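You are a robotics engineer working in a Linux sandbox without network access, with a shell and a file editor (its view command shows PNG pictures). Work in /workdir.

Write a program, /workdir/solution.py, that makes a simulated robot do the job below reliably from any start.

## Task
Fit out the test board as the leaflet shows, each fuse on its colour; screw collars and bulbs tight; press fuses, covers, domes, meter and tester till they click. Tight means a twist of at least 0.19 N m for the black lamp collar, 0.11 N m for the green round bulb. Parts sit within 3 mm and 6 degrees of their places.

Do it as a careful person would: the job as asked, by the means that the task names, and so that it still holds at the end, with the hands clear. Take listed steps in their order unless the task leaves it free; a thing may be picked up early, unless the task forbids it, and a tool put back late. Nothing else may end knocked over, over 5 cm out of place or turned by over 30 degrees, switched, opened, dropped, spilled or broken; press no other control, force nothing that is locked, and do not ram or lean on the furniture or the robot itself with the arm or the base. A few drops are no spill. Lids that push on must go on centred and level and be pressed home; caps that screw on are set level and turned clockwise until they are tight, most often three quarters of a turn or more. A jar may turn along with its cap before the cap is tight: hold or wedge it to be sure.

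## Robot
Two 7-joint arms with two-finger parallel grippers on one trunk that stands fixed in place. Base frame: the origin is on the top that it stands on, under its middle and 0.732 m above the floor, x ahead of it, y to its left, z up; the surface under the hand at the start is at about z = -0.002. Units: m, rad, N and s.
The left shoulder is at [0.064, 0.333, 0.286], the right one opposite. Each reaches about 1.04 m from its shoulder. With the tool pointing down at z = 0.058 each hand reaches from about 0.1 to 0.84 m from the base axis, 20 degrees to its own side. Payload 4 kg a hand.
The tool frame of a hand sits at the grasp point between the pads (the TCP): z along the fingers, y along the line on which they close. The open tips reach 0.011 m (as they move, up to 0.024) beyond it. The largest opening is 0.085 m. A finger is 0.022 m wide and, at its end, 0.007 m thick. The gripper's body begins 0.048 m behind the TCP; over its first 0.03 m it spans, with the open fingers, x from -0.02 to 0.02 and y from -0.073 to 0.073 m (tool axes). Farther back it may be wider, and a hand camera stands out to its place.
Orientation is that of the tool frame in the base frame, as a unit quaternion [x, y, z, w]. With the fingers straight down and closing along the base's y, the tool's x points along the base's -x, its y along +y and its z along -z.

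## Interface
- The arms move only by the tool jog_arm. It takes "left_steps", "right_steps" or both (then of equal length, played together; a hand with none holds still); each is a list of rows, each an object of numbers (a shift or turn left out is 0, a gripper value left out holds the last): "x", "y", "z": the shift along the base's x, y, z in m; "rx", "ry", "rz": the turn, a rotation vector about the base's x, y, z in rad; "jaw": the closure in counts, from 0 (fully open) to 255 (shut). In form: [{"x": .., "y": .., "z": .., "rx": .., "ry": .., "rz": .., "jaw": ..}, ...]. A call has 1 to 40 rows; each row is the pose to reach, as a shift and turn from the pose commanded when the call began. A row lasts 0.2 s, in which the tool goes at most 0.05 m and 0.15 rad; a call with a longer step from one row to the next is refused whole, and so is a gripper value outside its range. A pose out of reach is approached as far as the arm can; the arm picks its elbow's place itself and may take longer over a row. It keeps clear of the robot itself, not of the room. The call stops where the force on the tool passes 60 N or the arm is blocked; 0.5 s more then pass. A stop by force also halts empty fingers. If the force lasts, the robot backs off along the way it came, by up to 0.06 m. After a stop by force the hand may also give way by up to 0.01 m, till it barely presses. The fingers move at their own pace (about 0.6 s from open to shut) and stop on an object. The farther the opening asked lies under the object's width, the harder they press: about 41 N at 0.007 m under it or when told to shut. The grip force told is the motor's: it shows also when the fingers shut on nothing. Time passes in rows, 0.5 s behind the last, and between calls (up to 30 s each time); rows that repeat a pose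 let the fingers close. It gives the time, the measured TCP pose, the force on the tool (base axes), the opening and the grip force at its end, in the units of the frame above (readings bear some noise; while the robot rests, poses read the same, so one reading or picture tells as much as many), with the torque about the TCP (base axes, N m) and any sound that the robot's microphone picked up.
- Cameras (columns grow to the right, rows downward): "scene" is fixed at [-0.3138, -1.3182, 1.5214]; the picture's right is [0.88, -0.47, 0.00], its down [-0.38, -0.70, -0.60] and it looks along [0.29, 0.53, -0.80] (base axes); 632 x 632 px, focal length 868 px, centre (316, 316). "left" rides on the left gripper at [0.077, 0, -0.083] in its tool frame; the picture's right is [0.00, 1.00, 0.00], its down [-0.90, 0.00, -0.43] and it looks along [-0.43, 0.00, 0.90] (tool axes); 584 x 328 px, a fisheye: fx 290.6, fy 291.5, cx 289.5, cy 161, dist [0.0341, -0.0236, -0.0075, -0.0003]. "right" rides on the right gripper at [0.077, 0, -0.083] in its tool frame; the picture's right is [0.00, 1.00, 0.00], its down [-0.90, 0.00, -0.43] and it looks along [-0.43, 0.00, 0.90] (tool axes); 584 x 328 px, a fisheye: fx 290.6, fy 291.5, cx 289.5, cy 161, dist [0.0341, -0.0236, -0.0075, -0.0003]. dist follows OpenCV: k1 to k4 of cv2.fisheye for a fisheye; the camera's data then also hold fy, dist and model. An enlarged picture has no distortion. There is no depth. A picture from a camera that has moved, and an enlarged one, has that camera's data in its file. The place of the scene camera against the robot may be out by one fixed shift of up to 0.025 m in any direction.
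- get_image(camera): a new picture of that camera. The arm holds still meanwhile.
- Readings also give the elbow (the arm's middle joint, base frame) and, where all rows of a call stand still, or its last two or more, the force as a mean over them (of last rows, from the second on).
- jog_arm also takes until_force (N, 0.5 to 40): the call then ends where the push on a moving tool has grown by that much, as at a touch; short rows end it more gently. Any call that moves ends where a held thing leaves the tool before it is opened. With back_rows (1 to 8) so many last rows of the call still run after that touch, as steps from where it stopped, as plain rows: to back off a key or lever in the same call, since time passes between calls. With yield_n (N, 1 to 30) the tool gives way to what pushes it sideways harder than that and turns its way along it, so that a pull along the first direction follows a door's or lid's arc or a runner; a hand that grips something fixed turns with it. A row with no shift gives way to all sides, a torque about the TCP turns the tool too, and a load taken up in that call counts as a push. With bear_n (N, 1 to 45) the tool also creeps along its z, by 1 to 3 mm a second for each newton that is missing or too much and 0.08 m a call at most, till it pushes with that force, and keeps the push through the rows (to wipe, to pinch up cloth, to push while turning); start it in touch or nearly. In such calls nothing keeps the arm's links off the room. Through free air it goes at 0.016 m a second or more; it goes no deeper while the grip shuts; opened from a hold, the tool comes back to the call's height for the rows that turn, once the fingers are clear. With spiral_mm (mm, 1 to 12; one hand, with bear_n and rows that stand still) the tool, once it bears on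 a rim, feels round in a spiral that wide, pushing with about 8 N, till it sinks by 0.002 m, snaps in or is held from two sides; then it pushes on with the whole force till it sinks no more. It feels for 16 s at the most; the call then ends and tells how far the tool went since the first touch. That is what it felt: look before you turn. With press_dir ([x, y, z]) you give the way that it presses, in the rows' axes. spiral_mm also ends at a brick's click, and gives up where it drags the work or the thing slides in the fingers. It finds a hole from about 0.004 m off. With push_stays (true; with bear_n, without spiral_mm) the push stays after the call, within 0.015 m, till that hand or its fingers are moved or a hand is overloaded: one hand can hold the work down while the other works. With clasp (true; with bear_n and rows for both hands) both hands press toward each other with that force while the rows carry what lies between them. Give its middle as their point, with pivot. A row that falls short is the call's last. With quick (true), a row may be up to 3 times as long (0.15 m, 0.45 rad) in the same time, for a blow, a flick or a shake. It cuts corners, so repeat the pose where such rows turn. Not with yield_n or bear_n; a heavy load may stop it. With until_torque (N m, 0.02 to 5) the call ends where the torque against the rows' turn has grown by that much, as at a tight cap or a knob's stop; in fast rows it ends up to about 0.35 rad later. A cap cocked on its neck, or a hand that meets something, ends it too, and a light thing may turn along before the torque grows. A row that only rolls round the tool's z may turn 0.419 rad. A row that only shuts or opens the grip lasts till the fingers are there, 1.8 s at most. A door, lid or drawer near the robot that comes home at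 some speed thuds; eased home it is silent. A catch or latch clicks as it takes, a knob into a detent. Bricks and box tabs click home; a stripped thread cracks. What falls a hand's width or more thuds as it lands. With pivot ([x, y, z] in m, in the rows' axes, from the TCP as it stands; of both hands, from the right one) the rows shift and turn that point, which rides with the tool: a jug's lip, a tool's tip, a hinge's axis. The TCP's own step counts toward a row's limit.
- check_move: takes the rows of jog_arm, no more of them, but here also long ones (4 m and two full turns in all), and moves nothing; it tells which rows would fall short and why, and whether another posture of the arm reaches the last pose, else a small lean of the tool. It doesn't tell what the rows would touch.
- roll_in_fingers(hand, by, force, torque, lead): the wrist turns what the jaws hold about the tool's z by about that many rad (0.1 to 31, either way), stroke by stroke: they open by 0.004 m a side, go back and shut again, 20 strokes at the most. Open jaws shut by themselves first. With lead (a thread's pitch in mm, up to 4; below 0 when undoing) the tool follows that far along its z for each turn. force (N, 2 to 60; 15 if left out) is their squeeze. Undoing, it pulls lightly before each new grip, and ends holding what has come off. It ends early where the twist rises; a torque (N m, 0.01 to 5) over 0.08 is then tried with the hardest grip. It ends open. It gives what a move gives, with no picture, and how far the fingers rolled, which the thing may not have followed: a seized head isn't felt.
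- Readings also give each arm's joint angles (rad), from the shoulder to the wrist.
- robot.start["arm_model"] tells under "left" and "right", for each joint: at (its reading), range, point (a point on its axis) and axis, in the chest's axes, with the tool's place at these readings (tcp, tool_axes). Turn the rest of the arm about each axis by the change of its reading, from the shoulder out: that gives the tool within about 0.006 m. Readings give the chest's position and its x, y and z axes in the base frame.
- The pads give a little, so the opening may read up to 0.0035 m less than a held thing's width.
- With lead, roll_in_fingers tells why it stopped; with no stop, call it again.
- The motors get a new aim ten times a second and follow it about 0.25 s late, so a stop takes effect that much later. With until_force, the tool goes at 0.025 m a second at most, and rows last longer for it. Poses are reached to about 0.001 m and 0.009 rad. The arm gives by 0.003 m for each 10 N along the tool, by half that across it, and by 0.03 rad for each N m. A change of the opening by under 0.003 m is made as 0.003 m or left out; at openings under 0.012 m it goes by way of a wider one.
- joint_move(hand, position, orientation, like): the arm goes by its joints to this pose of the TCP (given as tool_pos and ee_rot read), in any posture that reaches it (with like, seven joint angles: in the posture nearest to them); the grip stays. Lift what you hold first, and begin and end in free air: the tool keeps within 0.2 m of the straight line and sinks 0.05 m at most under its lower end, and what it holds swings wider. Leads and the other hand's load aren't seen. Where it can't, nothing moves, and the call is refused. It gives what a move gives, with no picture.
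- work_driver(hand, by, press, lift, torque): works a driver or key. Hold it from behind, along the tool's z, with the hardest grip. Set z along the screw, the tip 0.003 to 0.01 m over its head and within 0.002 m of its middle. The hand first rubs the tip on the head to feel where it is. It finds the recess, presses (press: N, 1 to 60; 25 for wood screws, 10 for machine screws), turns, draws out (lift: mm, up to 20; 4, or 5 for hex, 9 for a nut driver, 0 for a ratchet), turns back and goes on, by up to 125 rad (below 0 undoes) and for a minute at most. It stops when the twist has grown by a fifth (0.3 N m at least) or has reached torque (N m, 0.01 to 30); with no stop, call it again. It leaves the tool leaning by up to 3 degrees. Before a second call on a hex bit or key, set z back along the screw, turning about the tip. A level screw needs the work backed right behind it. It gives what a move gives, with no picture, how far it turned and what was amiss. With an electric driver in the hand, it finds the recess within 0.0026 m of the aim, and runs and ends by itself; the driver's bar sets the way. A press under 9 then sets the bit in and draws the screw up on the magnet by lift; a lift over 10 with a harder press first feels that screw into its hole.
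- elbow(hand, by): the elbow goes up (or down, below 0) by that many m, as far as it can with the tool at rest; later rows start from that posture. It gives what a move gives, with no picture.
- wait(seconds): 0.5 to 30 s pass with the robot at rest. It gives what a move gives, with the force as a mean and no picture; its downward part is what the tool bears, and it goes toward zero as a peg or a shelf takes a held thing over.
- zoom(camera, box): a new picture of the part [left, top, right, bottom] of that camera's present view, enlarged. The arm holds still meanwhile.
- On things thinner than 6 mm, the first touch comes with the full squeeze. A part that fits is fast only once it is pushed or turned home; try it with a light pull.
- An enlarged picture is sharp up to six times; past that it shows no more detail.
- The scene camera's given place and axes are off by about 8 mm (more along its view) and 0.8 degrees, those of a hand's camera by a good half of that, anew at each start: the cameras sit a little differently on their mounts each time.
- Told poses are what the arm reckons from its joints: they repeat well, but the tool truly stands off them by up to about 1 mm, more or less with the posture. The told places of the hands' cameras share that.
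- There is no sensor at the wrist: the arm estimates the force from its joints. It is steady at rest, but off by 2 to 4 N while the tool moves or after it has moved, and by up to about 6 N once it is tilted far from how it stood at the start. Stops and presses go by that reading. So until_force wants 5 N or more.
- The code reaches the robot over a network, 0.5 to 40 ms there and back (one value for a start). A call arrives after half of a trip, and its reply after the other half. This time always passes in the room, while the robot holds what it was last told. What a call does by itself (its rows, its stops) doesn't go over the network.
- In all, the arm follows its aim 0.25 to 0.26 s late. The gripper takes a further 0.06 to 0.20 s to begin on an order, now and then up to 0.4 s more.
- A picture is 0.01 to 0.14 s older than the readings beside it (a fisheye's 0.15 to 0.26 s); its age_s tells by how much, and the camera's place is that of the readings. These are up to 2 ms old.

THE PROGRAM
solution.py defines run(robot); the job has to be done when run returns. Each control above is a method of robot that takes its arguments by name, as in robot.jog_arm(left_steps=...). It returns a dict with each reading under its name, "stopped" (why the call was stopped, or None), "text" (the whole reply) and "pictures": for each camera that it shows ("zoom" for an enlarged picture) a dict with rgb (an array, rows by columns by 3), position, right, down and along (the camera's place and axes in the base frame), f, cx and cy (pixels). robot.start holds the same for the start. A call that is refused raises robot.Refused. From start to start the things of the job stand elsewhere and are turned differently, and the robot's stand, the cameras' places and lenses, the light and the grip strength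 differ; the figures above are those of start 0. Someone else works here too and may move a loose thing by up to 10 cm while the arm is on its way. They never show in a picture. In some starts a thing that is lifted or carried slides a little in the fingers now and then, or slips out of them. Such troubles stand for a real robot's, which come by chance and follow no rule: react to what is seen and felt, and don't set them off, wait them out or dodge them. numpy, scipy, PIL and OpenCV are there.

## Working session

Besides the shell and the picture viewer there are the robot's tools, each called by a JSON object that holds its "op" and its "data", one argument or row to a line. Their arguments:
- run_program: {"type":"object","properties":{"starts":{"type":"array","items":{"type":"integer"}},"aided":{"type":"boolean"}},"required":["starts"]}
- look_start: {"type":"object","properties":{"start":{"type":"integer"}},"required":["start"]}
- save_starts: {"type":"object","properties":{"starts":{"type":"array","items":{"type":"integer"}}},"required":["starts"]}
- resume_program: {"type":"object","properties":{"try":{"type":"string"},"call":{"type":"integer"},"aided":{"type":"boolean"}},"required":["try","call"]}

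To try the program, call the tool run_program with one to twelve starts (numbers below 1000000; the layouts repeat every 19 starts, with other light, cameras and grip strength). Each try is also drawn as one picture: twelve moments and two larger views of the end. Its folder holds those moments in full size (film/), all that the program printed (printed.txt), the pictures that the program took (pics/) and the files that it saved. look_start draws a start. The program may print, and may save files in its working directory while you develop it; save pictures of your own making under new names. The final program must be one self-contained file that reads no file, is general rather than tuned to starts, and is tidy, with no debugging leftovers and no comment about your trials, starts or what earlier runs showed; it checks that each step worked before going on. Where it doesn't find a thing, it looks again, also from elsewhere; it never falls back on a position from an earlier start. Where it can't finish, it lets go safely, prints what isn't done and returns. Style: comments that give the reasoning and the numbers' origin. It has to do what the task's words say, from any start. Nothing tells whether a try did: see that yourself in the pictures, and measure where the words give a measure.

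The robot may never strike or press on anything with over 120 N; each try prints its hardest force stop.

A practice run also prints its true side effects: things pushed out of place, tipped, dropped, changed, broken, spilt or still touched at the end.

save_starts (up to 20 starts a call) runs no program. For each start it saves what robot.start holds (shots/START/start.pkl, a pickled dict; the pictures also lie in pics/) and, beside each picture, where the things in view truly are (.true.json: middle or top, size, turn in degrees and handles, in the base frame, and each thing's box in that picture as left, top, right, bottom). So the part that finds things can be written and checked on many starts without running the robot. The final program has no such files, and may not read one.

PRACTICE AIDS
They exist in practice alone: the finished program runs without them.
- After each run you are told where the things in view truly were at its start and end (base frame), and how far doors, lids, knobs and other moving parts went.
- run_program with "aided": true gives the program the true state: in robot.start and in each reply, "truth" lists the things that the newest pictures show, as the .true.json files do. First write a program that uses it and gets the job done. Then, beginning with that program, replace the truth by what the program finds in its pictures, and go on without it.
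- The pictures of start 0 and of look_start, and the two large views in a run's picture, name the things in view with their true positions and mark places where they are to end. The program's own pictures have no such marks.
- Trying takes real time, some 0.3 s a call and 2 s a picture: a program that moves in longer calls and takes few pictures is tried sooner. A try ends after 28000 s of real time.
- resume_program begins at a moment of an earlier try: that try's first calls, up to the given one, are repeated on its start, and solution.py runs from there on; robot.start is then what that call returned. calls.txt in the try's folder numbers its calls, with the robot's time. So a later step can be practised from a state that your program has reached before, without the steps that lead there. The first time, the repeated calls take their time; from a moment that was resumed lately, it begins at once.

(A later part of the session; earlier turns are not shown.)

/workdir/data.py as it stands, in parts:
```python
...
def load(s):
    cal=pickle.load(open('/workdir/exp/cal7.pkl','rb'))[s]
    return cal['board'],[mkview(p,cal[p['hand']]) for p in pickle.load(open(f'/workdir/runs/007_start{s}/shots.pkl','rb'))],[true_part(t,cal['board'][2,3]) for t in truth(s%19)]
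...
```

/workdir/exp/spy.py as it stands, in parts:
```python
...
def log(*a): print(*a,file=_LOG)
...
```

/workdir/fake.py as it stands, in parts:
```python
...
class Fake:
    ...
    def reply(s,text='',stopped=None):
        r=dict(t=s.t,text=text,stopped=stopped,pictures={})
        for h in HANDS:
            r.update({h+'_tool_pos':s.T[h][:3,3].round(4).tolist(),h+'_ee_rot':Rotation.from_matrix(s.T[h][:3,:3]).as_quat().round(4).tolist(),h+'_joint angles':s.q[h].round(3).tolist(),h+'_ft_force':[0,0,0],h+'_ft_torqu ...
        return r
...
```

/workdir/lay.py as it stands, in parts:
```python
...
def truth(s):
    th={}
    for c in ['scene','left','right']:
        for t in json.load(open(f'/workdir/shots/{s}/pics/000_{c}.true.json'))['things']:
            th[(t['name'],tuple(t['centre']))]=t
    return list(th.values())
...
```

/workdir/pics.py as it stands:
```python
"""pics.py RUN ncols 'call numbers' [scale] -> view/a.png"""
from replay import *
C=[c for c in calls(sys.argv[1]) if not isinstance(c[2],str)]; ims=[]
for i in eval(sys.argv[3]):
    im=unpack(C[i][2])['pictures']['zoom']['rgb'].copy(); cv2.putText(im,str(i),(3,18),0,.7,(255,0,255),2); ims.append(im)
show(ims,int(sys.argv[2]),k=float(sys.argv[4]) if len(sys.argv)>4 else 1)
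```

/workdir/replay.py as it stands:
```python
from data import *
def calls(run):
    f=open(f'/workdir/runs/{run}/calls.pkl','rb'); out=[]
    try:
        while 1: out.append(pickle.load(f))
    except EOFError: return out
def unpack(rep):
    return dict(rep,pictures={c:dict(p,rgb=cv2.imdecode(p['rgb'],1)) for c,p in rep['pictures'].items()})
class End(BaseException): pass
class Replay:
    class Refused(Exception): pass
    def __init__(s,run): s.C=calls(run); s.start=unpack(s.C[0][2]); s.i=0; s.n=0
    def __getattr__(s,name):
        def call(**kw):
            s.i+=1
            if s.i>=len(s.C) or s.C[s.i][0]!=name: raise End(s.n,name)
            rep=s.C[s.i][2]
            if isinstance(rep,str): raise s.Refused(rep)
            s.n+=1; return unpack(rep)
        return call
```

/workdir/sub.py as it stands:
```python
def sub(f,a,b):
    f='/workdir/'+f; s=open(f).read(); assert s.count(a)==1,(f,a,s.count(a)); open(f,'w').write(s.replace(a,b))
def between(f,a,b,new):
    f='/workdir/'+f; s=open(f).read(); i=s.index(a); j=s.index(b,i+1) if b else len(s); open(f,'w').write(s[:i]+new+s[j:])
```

```bash
cd /workdir
python3 - <<'E'
from replay import *
C=[c for c in calls('016_start4') if not isinstance(c[2],str)]
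seen=set()
for t in C[-1][2]['truth']:
    if 'collar' in t['name'] or 'bulb' in t['name']: print(t)
for c in calls('011_start4'):
    for t in c[2].get('truth',[]):
        if 'bulb' in t['name'] and str(t['centre']) not in seen: seen.add(str(t['centre'])); print(t)
print({t['name'].split()[-1]:t['size'] for t in truth(4)})
E
python3 pics.py 011_start4 3 "[148,167+4,189]" .8 2>&1 | tail -1; grep -n zoom runs/011_start4/log.txt | tail -12 | tr '\n' ' '
```

```text
{'name': 'black lamp collar', 'centre': [0.4, -0.183, 0.033], 'size': [0.057, 0.057, 0.029], 'yaw': -159.0, 'tilt': 0, 'foot_top_z': [0.019, 0.048]}
{'name': 'black lamp collar', 'centre': [0.528, -0.644, 0.009], 'size': [0.057, 0.057, 0.029], 'yaw': -61.0, 'tilt': 0, 'foot_top_z': [-0.006, 0.023]}
{'name': 'green round bulb', 'centre': [0.203, -0.267, 0.013], 'size': [0.045, 0.045, 0.075], 'yaw': 144.0, 'tilt': 79, 'foot_top_z': [-0.023, 0.05]}
{'name': 'green round bulb', 'centre': [0.706, -0.465, 0.013], 'size': [0.045, 0.045, 0.075], 'yaw': 39.0, 'tilt': 79, 'foot_top_z': [-0.024, 0.051]}
{'switch': [0.042, 0.042, 0.04], 'holder': [0.04, 0.04, 0.03], 'fuse': [0.021, 0.058, 0.021], 'cover': [0.036, 0.076, 0.031], 'dome': [0.057, 0.057, 0.025], 'meter': [0.05, 0.05, 0.032], 'tester': [0.046, 0.046, 0.046], 'collar': [0.057, 0.057, 0.029]}
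KeyError: 'zoom'
219:  #146 zoom l 222:  #148 zoom l 231:  #153 zoom l 238:  #158 zoom r 246:  #164 zoom r 249:  #166 zoom r 258:  #171 zoom r 263:  #174 zoom r 271:  #180 zoom r 274:  #182 zoom r 282:  #186 zoom r 288:  #190 zoom r 
```

```bash
cd /workdir && wc -l src/*.py exp/*.py *.py && cat src/00_head.py src/10_shape.py
```

```text
    82 src/00_head.py
   137 src/10_shape.py
   115 src/15_things.py
   138 src/20_view.py
   112 src/30_body.py
    73 src/40_arm.py
    46 src/45_kinds.py
   121 src/50_world.py
    59 src/60_moves.py
    39 exp/ba.py
    20 exp/ba2.py
    89 exp/base.py
    29 exp/calsurvey.py
    24 exp/col.py
    11 exp/dump.py
     5 exp/fake1.py
    15 exp/fix1.py
    16 exp/fix2.py
    22 exp/geo_board.py
    12 exp/geo_fing.py
    25 exp/geo_parts.py
    23 exp/handgrid.py
    23 exp/he.py
   104 exp/manip1.py
    79 exp/manip_lib.py
    19 exp/mosaic.py
    27 exp/probe1.py
    37 exp/spy.py
    48 exp/survey1.py
     6 build.py
    39 data.py
    37 dev.py
    61 fake.py
    14 lay.py
   883 lib.py
     8 mont.py
     6 pics.py
    20 replay.py
  1026 solution.py
     4 sub.py
  3654 total
"""Fit out the test board as its leaflet shows."""
import copy
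import functools
import itertools
from collections import namedtuple

import cv2
import numpy as np
from scipy.optimize import least_squares
from scipy.spatial import ConvexHull
from scipy.spatial.transform import Rotation

MM = 0.001
DEG = np.pi / 180
UP = np.array([0.0, 0.0, 1.0])
HANDS = ("left", "right")


# ----------------------------------------------------------------------------
# Poses, as 4 x 4 matrices
# ----------------------------------------------------------------------------

def unit(v):
    v = np.asarray(v, float)
    return v / np.maximum(np.linalg.norm(v, axis=-1, keepdims=True), 1e-12)


def frame(position=(0, 0, 0), axes=np.eye(3)):
    pose = np.eye(4)
    pose[:3, :3], pose[:3, 3] = axes, position
    return pose


def shift(x=0.0, y=0.0, z=0.0):
    return frame((x, y, z))


def turn(x=0.0, y=0.0, z=0.0):
    """A pure turn, given as a rotation vector."""
    return frame(axes=cv2.Rodrigues(np.array([x, y, z], float))[0])


def inverse(pose):
    return frame(-pose[:3, :3].T @ pose[:3, 3], pose[:3, :3].T)


def carry(pose, points):
    """Points of a frame, expressed in that frame's parent."""
    return np.asarray(points, float) @ pose[:3, :3].T + pose[:3, 3]


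def nudged(pose, step):
    """The pose after a shift and a turn (six numbers) in its own axes."""
    return pose @ shift(*step[:3]) @ turn(*step[3:])


def step_between(a, b):
    """The step for which nudged(a, step) is b."""
    rel = inverse(a) @ b
    return np.r_[rel[:3, 3], Rotation.from_matrix(rel[:3, :3]).as_rotvec()]


def heading(pose):
    return np.arctan2(pose[1, 0], pose[0, 0])


def angle_between(a, b):
    return np.arccos(np.clip(unit(a) @ unit(b), -1, 1))


def apart(a, b):
    """The distance between two poses' origins."""
    return np.linalg.norm(a[:3, 3] - b[:3, 3])


def raised(pose, height):
    return shift(z=height) @ pose


def wrap(angle, period=2 * np.pi):
    return (angle + period / 2) % period - period / 2


# ----------------------------------------------------------------------------
# Shapes: each thing is a few convex solids, given in mm in its own frame
# ----------------------------------------------------------------------------

def block(x, y, z, fillet=0.0):
    """Corner points of a box between the given limits, with rounded edges if asked."""
    corners = np.array(list(itertools.product(*[(a + fillet, b - fillet) for a, b in (x, y, z)])), float)
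    if not fillet:
        return corners
    ball = [(np.cos(b) * np.cos(a), np.cos(b) * np.sin(a), np.sin(b))
            for a in np.arange(0, 360, 30) * DEG for b in np.arange(-90, 91, 30) * DEG]
    return (corners[:, None] + fillet * np.array(ball)).reshape(-1, 3)


def span(middle, width):
    return middle - width / 2, middle + width / 2


def lathe(profile, x=0.0, y=0.0, sides=48):
    """Points of a body turned about z from (radius, height) pairs."""
    a = np.arange(sides) * 2 * np.pi / sides
    return np.vstack([np.c_[x + r * np.cos(a), y + r * np.sin(a), np.full(sides, z)] for r, z in profile])


def spread(sizes, spacing):
    """Spread samples evenly over items of these sizes: the item of each, and how far into it it lies."""
    ends = np.cumsum(sizes)
    marks = np.arange(spacing / 2, ends[-1], spacing)
    item = np.searchsorted(ends, marks)
    return item, 1 - (ends[item] - marks) / sizes[item]


# Directions in which a solid is boxed in to estimate distances from it.
BOUNDS = np.vstack([unit(lathe([(1, 0)], sides=16)), unit(lathe([(1, 1), (1, -1)], sides=8)), UP, -UP])


class Shape:
    """Samples of a thing's edges and coloured faces, and the solids that can hide them."""

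    def __init__(self, solids, spacing=1.5):
        """solids: (points, colour) pairs. A flat set of points is a mark or a hole's mouth on a top face."""
        edges, faces, self.colours, self.hulls, self.corners = [], [], [], [], []
        for points, colour in solids:
            flat = np.ptp(points[:, 2]) == 0
            if flat:
                # Sink a mark into its face, so that only its outline stays in sight.
                points = np.vstack([points + (0, 0, 0.1), points - (0, 0, 0.6)])
            hull = ConvexHull(points * MM)
            edges.append(self._edges(hull, spacing * MM))
            faces.append(self._faces(hull, 2 * spacing * MM))
            self.colours += [colour] * len(faces[-1])
            self.hulls.append(np.unique(hull.equations.round(6), axis=0))
            self.corners.append(hull.points[hull.vertices])
        self.solid = np.concatenate([np.full(len(e), i) for i, e in enumerate(edges)])
        self.edge, self.tangent, self.side_a, self.side_b = np.vstack(edges).transpose(1, 0, 2)
        # Facets that stand for a curved face meet at 30 degrees at most; they show only as an outline.
        self.sharp = np.sum(self.side_a * self.side_b, 1) < np.cos(35 * DEG)
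        self.spot, self.facing = np.vstack(faces).transpose(1, 0, 2)
        self.colours = np.array(self.colours)
        outer = ~self._buried(self.spot + 0.05 * MM * self.facing)
        self.spot, self.facing, self.colours = self.spot[outer], self.facing[outer], self.colours[outer]
        self.outline = np.vstack(self.corners)
        self.low, self.high = self.outline.min(0), self.outline.max(0)
        self.extents = np.array([(c @ BOUNDS.T).max(0) for c in self.corners])
        self.middles = np.array([c.mean(0) for c in self.corners])
        self.radii = np.array([np.linalg.norm(c - c.mean(0), axis=1).max() for c in self.corners])

    @staticmethod
    def _edges(hull, spacing):
        normals = hull.equations[:, :3]
        face, corner = np.nonzero(hull.neighbors > np.arange(len(normals))[:, None])
        a, b = normals[face], normals[hull.neighbors[face, corner]]
        start = hull.points[hull.simplices[face, (corner + 1) % 3]]
        run = hull.points[hull.simplices[face, (corner + 2) % 3]] - start
        i, part = spread(np.linalg.norm(run, axis=1) * (np.sum(a * b, 1) < 1 - 1e-7), spacing)
        return np.stack([start[i] + part[:, None] * run[i], unit(run[i]), a[i], b[i]], 1)

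    @staticmethod
    def _faces(hull, spacing):
        a, b, c = hull.points[hull.simplices].transpose(1, 0, 2)
        i, part = spread(np.linalg.norm(np.cross(b - a, c - a), axis=1) / 2, spacing ** 2)
        across = (np.arange(len(i)) * 0.618034 % 1)[:, None]  # golden-ratio steps scatter evenly
        spot = a[i] + np.sqrt(part)[:, None] * (b[i] - a[i] + across * (c[i] - b[i]))
        return np.stack([spot, hull.equations[i, :3]], 1)

    def _buried(self, points):
        return np.any([np.all(points @ h[:, :3].T + h[:, 3] < 0, 1) for h in self.hulls], 0)

    def distance(self, points, limit):
        """How near the points (own frame) come, up to limit. It errs toward too near."""
        near = points[np.all((points > self.low - limit) & (points < self.high + limit), 1)] @ BOUNDS.T
        return min(limit, (near[:, None] - self.extents).max(2).min()) if len(near) else limit

    def hides(self, points, eye):
        """Which of the points (own frame) are hidden from the eye by this shape."""
        rays = unit(eye - points)
        hidden = np.zeros(len(points), bool)
        to_eye = eye - self.middles
        passes = np.sum(to_eye ** 2, 1) - (rays @ to_eye.T) ** 2 < self.radii ** 2
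        for solid in np.flatnonzero(passes.any(0)):
            planes, near = self.hulls[solid], np.flatnonzero(passes[:, solid] & ~hidden)
            # Each solid is shrunk by 0.06 mm so that it does not hide its own skin.
            height = points[near] @ planes[:, :3].T + planes[:, 3] + 0.06 * MM
            rate = rays[near] @ planes[:, :3].T + 1e-12
            enters = np.where(rate < 0, -height / rate, 0).max(1)
            leaves = np.where(rate > 0, -height / rate, np.inf).min(1)
            # What lies within 30 mm of the eye is the camera's own housing.
            hidden[near] = (enters < leaves) & (enters < np.linalg.norm(eye - points[near], axis=1) - 30 * MM)
        return hidden

    def edges_facing(self, eye):
        to_eye = eye - self.edge
        a, b = np.sum(self.side_a * to_eye, 1) > 0, np.sum(self.side_b * to_eye, 1) > 0
        return np.flatnonzero(np.where(self.sharp, a | b, a != b))

    def spots_facing(self, eye):
        return np.flatnonzero(np.sum(self.facing * unit(eye - self.spot), 1) > 0.3)


class Body:
    """A shape at a pose in the base frame."""

    def __init__(self, shape, pose):
        self.shape, self.pose = shape, pose

    @property
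    def middle(self):
        return carry(self.pose, (self.shape.low + self.shape.high) / 2)

    def distance(self, points, limit):
        return self.shape.distance(carry(inverse(self.pose), points), limit)

    def hides(self, points, eye):
        own = inverse(self.pose)
        return self.shape.hides(carry(own, points), carry(own, eye))
```

```bash
cd /workdir && cat src/15_things.py src/20_view.py
```

```text
# All measures below (mm) were taken from enlarged hand-camera pictures of the things.
# Board frame: origin under its middle on the bench, x toward the lamps' side, y toward the fuses' end.
BOARD_TOP, PLINTH_TOP, SOCKET_TOP = 16.0, 24.0, 39.0
ROW = 52.0
FUSE_Y = (34.0, 92.0, 150.0)
RING_Y = (-52.0, -138.0)
SOCKET_Y, METER_Y = 50.0, 135.0


def board_solids():
    t, p, s = BOARD_TOP, PLINTH_TOP, SOCKET_TOP
    solids = [(block((-108.5, 100), (-190, 188.5), (0, t)), "wood"),
              (block(span(6.3, 5.8), (-142, 190), (t + 1.4, t + 2)), "white"),
              (block(span(ROW, 60), span(SOCKET_Y, 60), (t + 2, s)), "white"),
              (block(span(ROW, 53.4), span(METER_Y, 53.4), (t, 35)), "black"),
              (block(span(ROW, 45.4), span(METER_Y, 45.4), (35, 35)), "any"),
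              (block(span(ROW + 11, 9.2), span(SOCKET_Y, 5.2), (s, s)), "any")]
    for side in (-1, 1):
        solids.append((block(span(ROW - 11, 5.2), span(SOCKET_Y + 11 * side, 7.6), (s, s)), "any"))
    for y in FUSE_Y:
        solids += [(block(span(-ROW, 84), span(y, 40), (t, p), 1.5), "white"),
                   (block(span(-ROW, 28), span(y, 20), (p, p)), "any")]
        for end, side in itertools.product((-1, 1), repeat=2):
            solids.append((block(span(-ROW + 22 * end, 7.7), span(y + 12.4 * side, 1.8), (p, 40)), "any"))
    for y in RING_Y:
        for x, inner in ((-ROW, 22.8), (ROW, 20.7)):
            solids += [(lathe([(34, t), (34, p - 1), (33, p)], x, y), "wood"),
                       (lathe([(24.5, p), (24.5, p + 5)], x, y), "any"),
                       (lathe([(inner, p + 5)], x, y), "any")]
    return solids


def lying(points, height):
    """A turned body laid along x, its axis at this height."""
    return points[:, [2, 0, 1]] + (0, 0, height)


def fuse_solids(colour):
    return [(lying(lathe([(10.6, -16), (10.6, 16)]), 10.7), colour),
            (lying(lathe([(10.8, 16), (10.8, 28), (9.9, 29)]), 10.7), "steel"),
            (lying(lathe([(10.8, -16), (10.8, -28), (9.9, -29)]), 10.7), "steel")]


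def cover_solids():
    return [(block(span(0, 76), span(0, 36), (0, 31), 1.2), "white"),
            (lathe([(3, 31.2)], 26), "any"), (lathe([(3, 31.2)], -26), "any")]


def switch_solids():
    return [(lathe([(21, 0), (21, 14.5), (19.5, 16)]), "white"),
            (lathe([(6, 16), (6, 25), (5, 26)]), "brass"),
            (lathe([(2.5, 26), (2.5, 35), (1.2, 39)]), "brass")]


def dome_solids():
    return [(lathe([(28.5, 0), (28.5, 10), (26, 21), (16, 24), (6.9, 25)]), "brown"),
            (lathe([(6.9, 25)]), "any")]


def meter_solids():
    return [(block(span(0, 44), span(0, 44), (0, 20), 1.4), "black"),
            (block(span(0, 50), span(0, 50), (19, 32), 1.5), "black"),
            (block((-9.8, 22), span(0, 44), (32.3, 32.3)), "white")]


def tester_solids():
    solids = [(block(span(0, 46), span(0, 45), (20, 46), 3.5), "orange"),
              (block(span(11, 8), span(0, 4), (0, 20)), "any")]
    for side in (-1, 1):
        solids.append((block(span(-11, 4), span(11 * side, 6.4), (3.2, 20)), "any"))
    return solids + [(lathe([(3.9, 46.2)], 10, y), "red") for y in (-11, 0, 11)]


def holder_solids():
    return [(lathe([(20, 0), (20, 4)]), "white"), (lathe([(17.25, 4), (17.25, 30)]), "white"),
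            (lathe([(15, 30)]), "any")]


def collar_solids():
    return [(lathe([(28.5, 0), (28.5, 12), (22, 15.5)]), "black"),
            (lathe([(22, 15.5), (22, 29)]), "black"), (lathe([(18, 29)]), "any")]


GLOBE_Z, GLOBE_R = 52.5, 22.5


def bulb_solids():
    globe = [(GLOBE_R * np.cos(a), GLOBE_Z + GLOBE_R * np.sin(a)) for a in np.linspace(-25, 88, 14) * DEG]
    return [(lathe([(4, 0), (12.3, 6), (12.3, 25.5)]), "steel"),
            (lathe([(13, 25.5), globe[0]]), "white"), (lathe(globe), "green")]


RACK_TOP, RACK_HOLES = 26.0, (0.0, 68.0)


def rack_solids():
    return [(block(span(0, 200), span(0, 66), (0, RACK_TOP)), "any"),
            (block(span(-68, 34), span(0, 32), (RACK_TOP, RACK_TOP)), "any")] + [
        (lathe([(14.2, RACK_TOP)], x), "any") for x in RACK_HOLES]


def leaflet_solids():
    """An A3 card, 420 by 297, that leans back by 30 degrees; the origin is at the middle of its foot."""
    return [(np.array([(x + t, y, z) for x, z in ((0, 0), (148.5, 257)) for t in (0, 2) for y in (-210, 210)]), "any"),
            (block((2, 188), span(0, 420), (0, 1)), "any")]


def pad_solids():
    """The open fingers' pads in the tool frame: a dark lining on a grey plate, rounded at the tip."""
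    rim = [(side * (6 + 5 * np.cos(a)), 5.5 + 5 * np.sin(a)) for side in (-1, 1) for a in np.arange(0, 91, 15) * DEG]
    rim += [(-11, -27), (11, -27)]
    return [(np.array([(x, side * y, z) for x, z in rim for y in layer]), "any")
            for side in (-1, 1) for layer in ((42.65, 44.2), (44.2, 49.2))]


# ----------------------------------------------------------------------------
# Pictures, and fitting a shape to them
# ----------------------------------------------------------------------------

def sample(image, pixels):
    """Image values at sub-pixel places (rows x columns x 2)."""
    return cv2.remap(image, pixels.astype(np.float32), None, cv2.INTER_LINEAR, borderMode=cv2.BORDER_REPLICATE)


class View:
    """An enlarged (pinhole) picture, its camera's pose, and the bodies that may block its sight."""

    def __init__(self, picture, mount_error=np.eye(4), blockers=()):
        self.rgb, self.blockers = picture["rgb"], list(blockers)
        axes = Rotation.from_matrix(np.c_[picture["right"], picture["down"], picture["along"]]).as_matrix()
        self.told = frame(picture["position"], axes)
        self.pose = self.told @ mount_error
        self.f = picture["f"]
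        self.centre = np.array([picture["cx"], picture["cy"]]) - 0.5  # told from the pixel's corner
        # On a logarithmic scale an edge is as strong in shade as in light; 25 counts damp the grain.
        self.log = np.log(self.rgb.astype(np.float32) + 25)

    def without(self, *bodies):
        """The same view for looking at bodies that are among its blockers."""
        view = copy.copy(self)
        view.blockers = [b for b in self.blockers if b not in bodies]
        return view

    def project(self, points):
        local = (points - self.pose[:3, 3]) @ self.pose[:3, :3]
        return self.f * local[..., :2] / np.maximum(local[..., 2:], 5 * MM) + self.centre

    def on_plane(self, pixels, z):
        """Where the rays of these pixels meet the level plane at height z."""
        slopes = (np.asarray(pixels, float) - self.centre) / self.f
        rays = np.concatenate([slopes, np.ones_like(slopes[..., :1])], -1) @ self.pose[:3, :3].T
        return self.pose[:3, 3] + rays * (z - self.pose[2, 3]) / np.minimum(rays[..., 2:], -0.01)

    def scale_at(self, point):
        """Pixels per metre at a point."""
        return self.f / max((point - self.pose[:3, 3]) @ self.pose[:3, 2], 0.03)

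    def frames(self, points):
        pixels = self.project(points)
        return np.all((pixels > 3) & (pixels < len(self.rgb) - 4), -1)

    def sees(self, points, *more_blockers):
        seen = self.frames(points)
        for body in [*more_blockers, *self.blockers]:
            seen[seen] = ~body.hides(points[seen], self.pose[:3, 3])
        return seen

    def edge_samples(self, shape, pose, most=2000):
        """The shape's edge samples in sight: their indices, pixels and normals in the picture."""
        eye = carry(inverse(pose), self.pose[:3, 3])
        i = shape.edges_facing(eye)
        i = i[self.frames(carry(pose, shape.edge[i]))]
        # An edge seen nearly end on has no direction in the picture.
        i = i[np.abs(np.sum(shape.tangent[i] * unit(eye - shape.edge[i]), 1)) < 0.94]
        i = i[::1 + len(i) // most]
        i = i[self.sees(carry(pose, shape.edge[i]), Body(shape, pose))]
        pixels = self.project(carry(pose, shape.edge[i]))
        along = unit(self.project(carry(pose, shape.edge[i] + 0.1 * MM * shape.tangent[i])) - pixels)
        return i, pixels, along[:, ::-1] * (1, -1)

    def edge_peaks(self, pixels, normals, reach):
        """Along each normal, the four strongest changes of colour: offsets (px) and strengths (0 to 1)."""
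        stride = max(reach / 14, 0.7)
        offsets = np.arange(-16, 17) * stride
        smooth = cv2.GaussianBlur(self.log, (0, 0), max(0.6 * stride, 0.7))
        line = pixels[:, None] + offsets[:, None] * normals[:, None]
        aside = 2 * stride * (normals[:, ::-1] * (1, -1))[:, None]
        profile = sum(sample(smooth, line + k * aside) for k in (-1, 0, 1)) / 3
        change = np.linalg.norm(profile[:, 2:] - profile[:, :-2], axis=2)
        before, here, after = change[:, :-2], change[:, 1:-1], change[:, 2:]
        peak = np.where((here > before) & (here >= after), here, 0)
        place = offsets[2:-2] + stride * np.clip((after - before) / (4 * here - 2 * (before + after) + 1e-9), -1, 1)
        best = np.argsort(-peak, 1)[:, :4]
        peak, place = np.take_along_axis(peak, best, 1), np.take_along_axis(place, best, 1)
        return place, peak ** 4 / (peak ** 4 + 0.1 ** 4)  # wood grain stays under about 0.06


def fit(shape, views, pose, doubt, reach, anchor=np.eye(4), guess=None):
    """Move a shape till its edges lie on the pictures' edges.

    The pose may differ from guess (the starting pose if left out) by about doubt: three shifts and three
    turns in the frame anchor, which rides with the shape. reach (m) is how far off an edge may be at first.
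    Returns the pose and the share of the edges in sight that were found.
    """
    guess = (pose if guess is None else guess) @ anchor
    stiffness = np.diag(1 / np.square(doubt))
    support = 0.0
    for width in np.geomspace(reach, min(reach, 0.6 * MM), 4):
        slopes, places, strengths, grain = [], [], [], []
        pivot = pose @ anchor
        for view in views:
            i, pixels, normals = view.edge_samples(shape, pose)
            if len(i) < 8:
                continue
            local = carry(inverse(anchor), shape.edge[i])
            scale = view.scale_at(carry(pivot, local.mean(0)))
            moved = [view.project(carry(nudged(pivot, 1e-5 * axis), local)) - pixels for axis in np.eye(6)]
            slopes.append(np.sum(np.array(moved) * normals, 2).T / (1e-5 * scale))
            place, strength = view.edge_peaks(pixels, normals, 1.5 * width * scale)
            places.append(place / scale)
            strengths.append(strength)
            grain.append(np.full((len(i), 1), 1 / scale))
        if not slopes:
            return pose, 0.0
        slopes, places, strengths, grain = map(np.vstack, (slopes, places, strengths, grain))
        drift, step = step_between(guess, pivot), np.zeros(6)
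        for blur in np.geomspace(0.7 * width, 0.35 * width, 10):
            # Each sample is drawn to the peaks near it; one with no peak nearby counts for little.
            blur = np.hypot(blur, 0.6 * grain)
            pull = strengths * np.exp(-0.5 * ((places - (slopes @ step)[:, None]) / blur) ** 2)
            total = pull.sum(1) + 1e-9
            weight = total / (total + 0.3) / blur[:, 0] ** 2 / 10  # neighbouring samples err together
            step = np.linalg.solve((slopes.T * weight) @ slopes + stiffness,
                                   (slopes.T * weight) @ ((pull * places).sum(1) / total) - stiffness @ drift)
        pose = nudged(pivot, step) @ inverse(anchor)
        miss = np.abs(places - (slopes @ step)[:, None])
        support = float(np.mean(np.max(strengths * (miss < np.hypot(0.5 * MM, 1.2 * grain)), 1)))
    return pose, support



def search(shape, views, guess, doubt, reach, enough, anchor=np.eye(4), tries=30):
    """Fit from starts scattered by doubt round the guess, till one finds this share of the edges."""
    scatter = np.random.default_rng(0).normal(size=(tries, 6)) * doubt * np.linspace(0, 1.5, tries)[:, None] ** 0.5
    best = guess, 0.0
    for step in scatter:
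        found = fit(shape, views, nudged(guess @ anchor, step) @ inverse(anchor), doubt, reach, anchor, guess)
        if found[1] > best[1]:
            best = max(found, fit(shape, views, found[0], doubt, reach, anchor, guess), key=lambda f: f[1])
        if best[1] > enough:
            break
    return best
```

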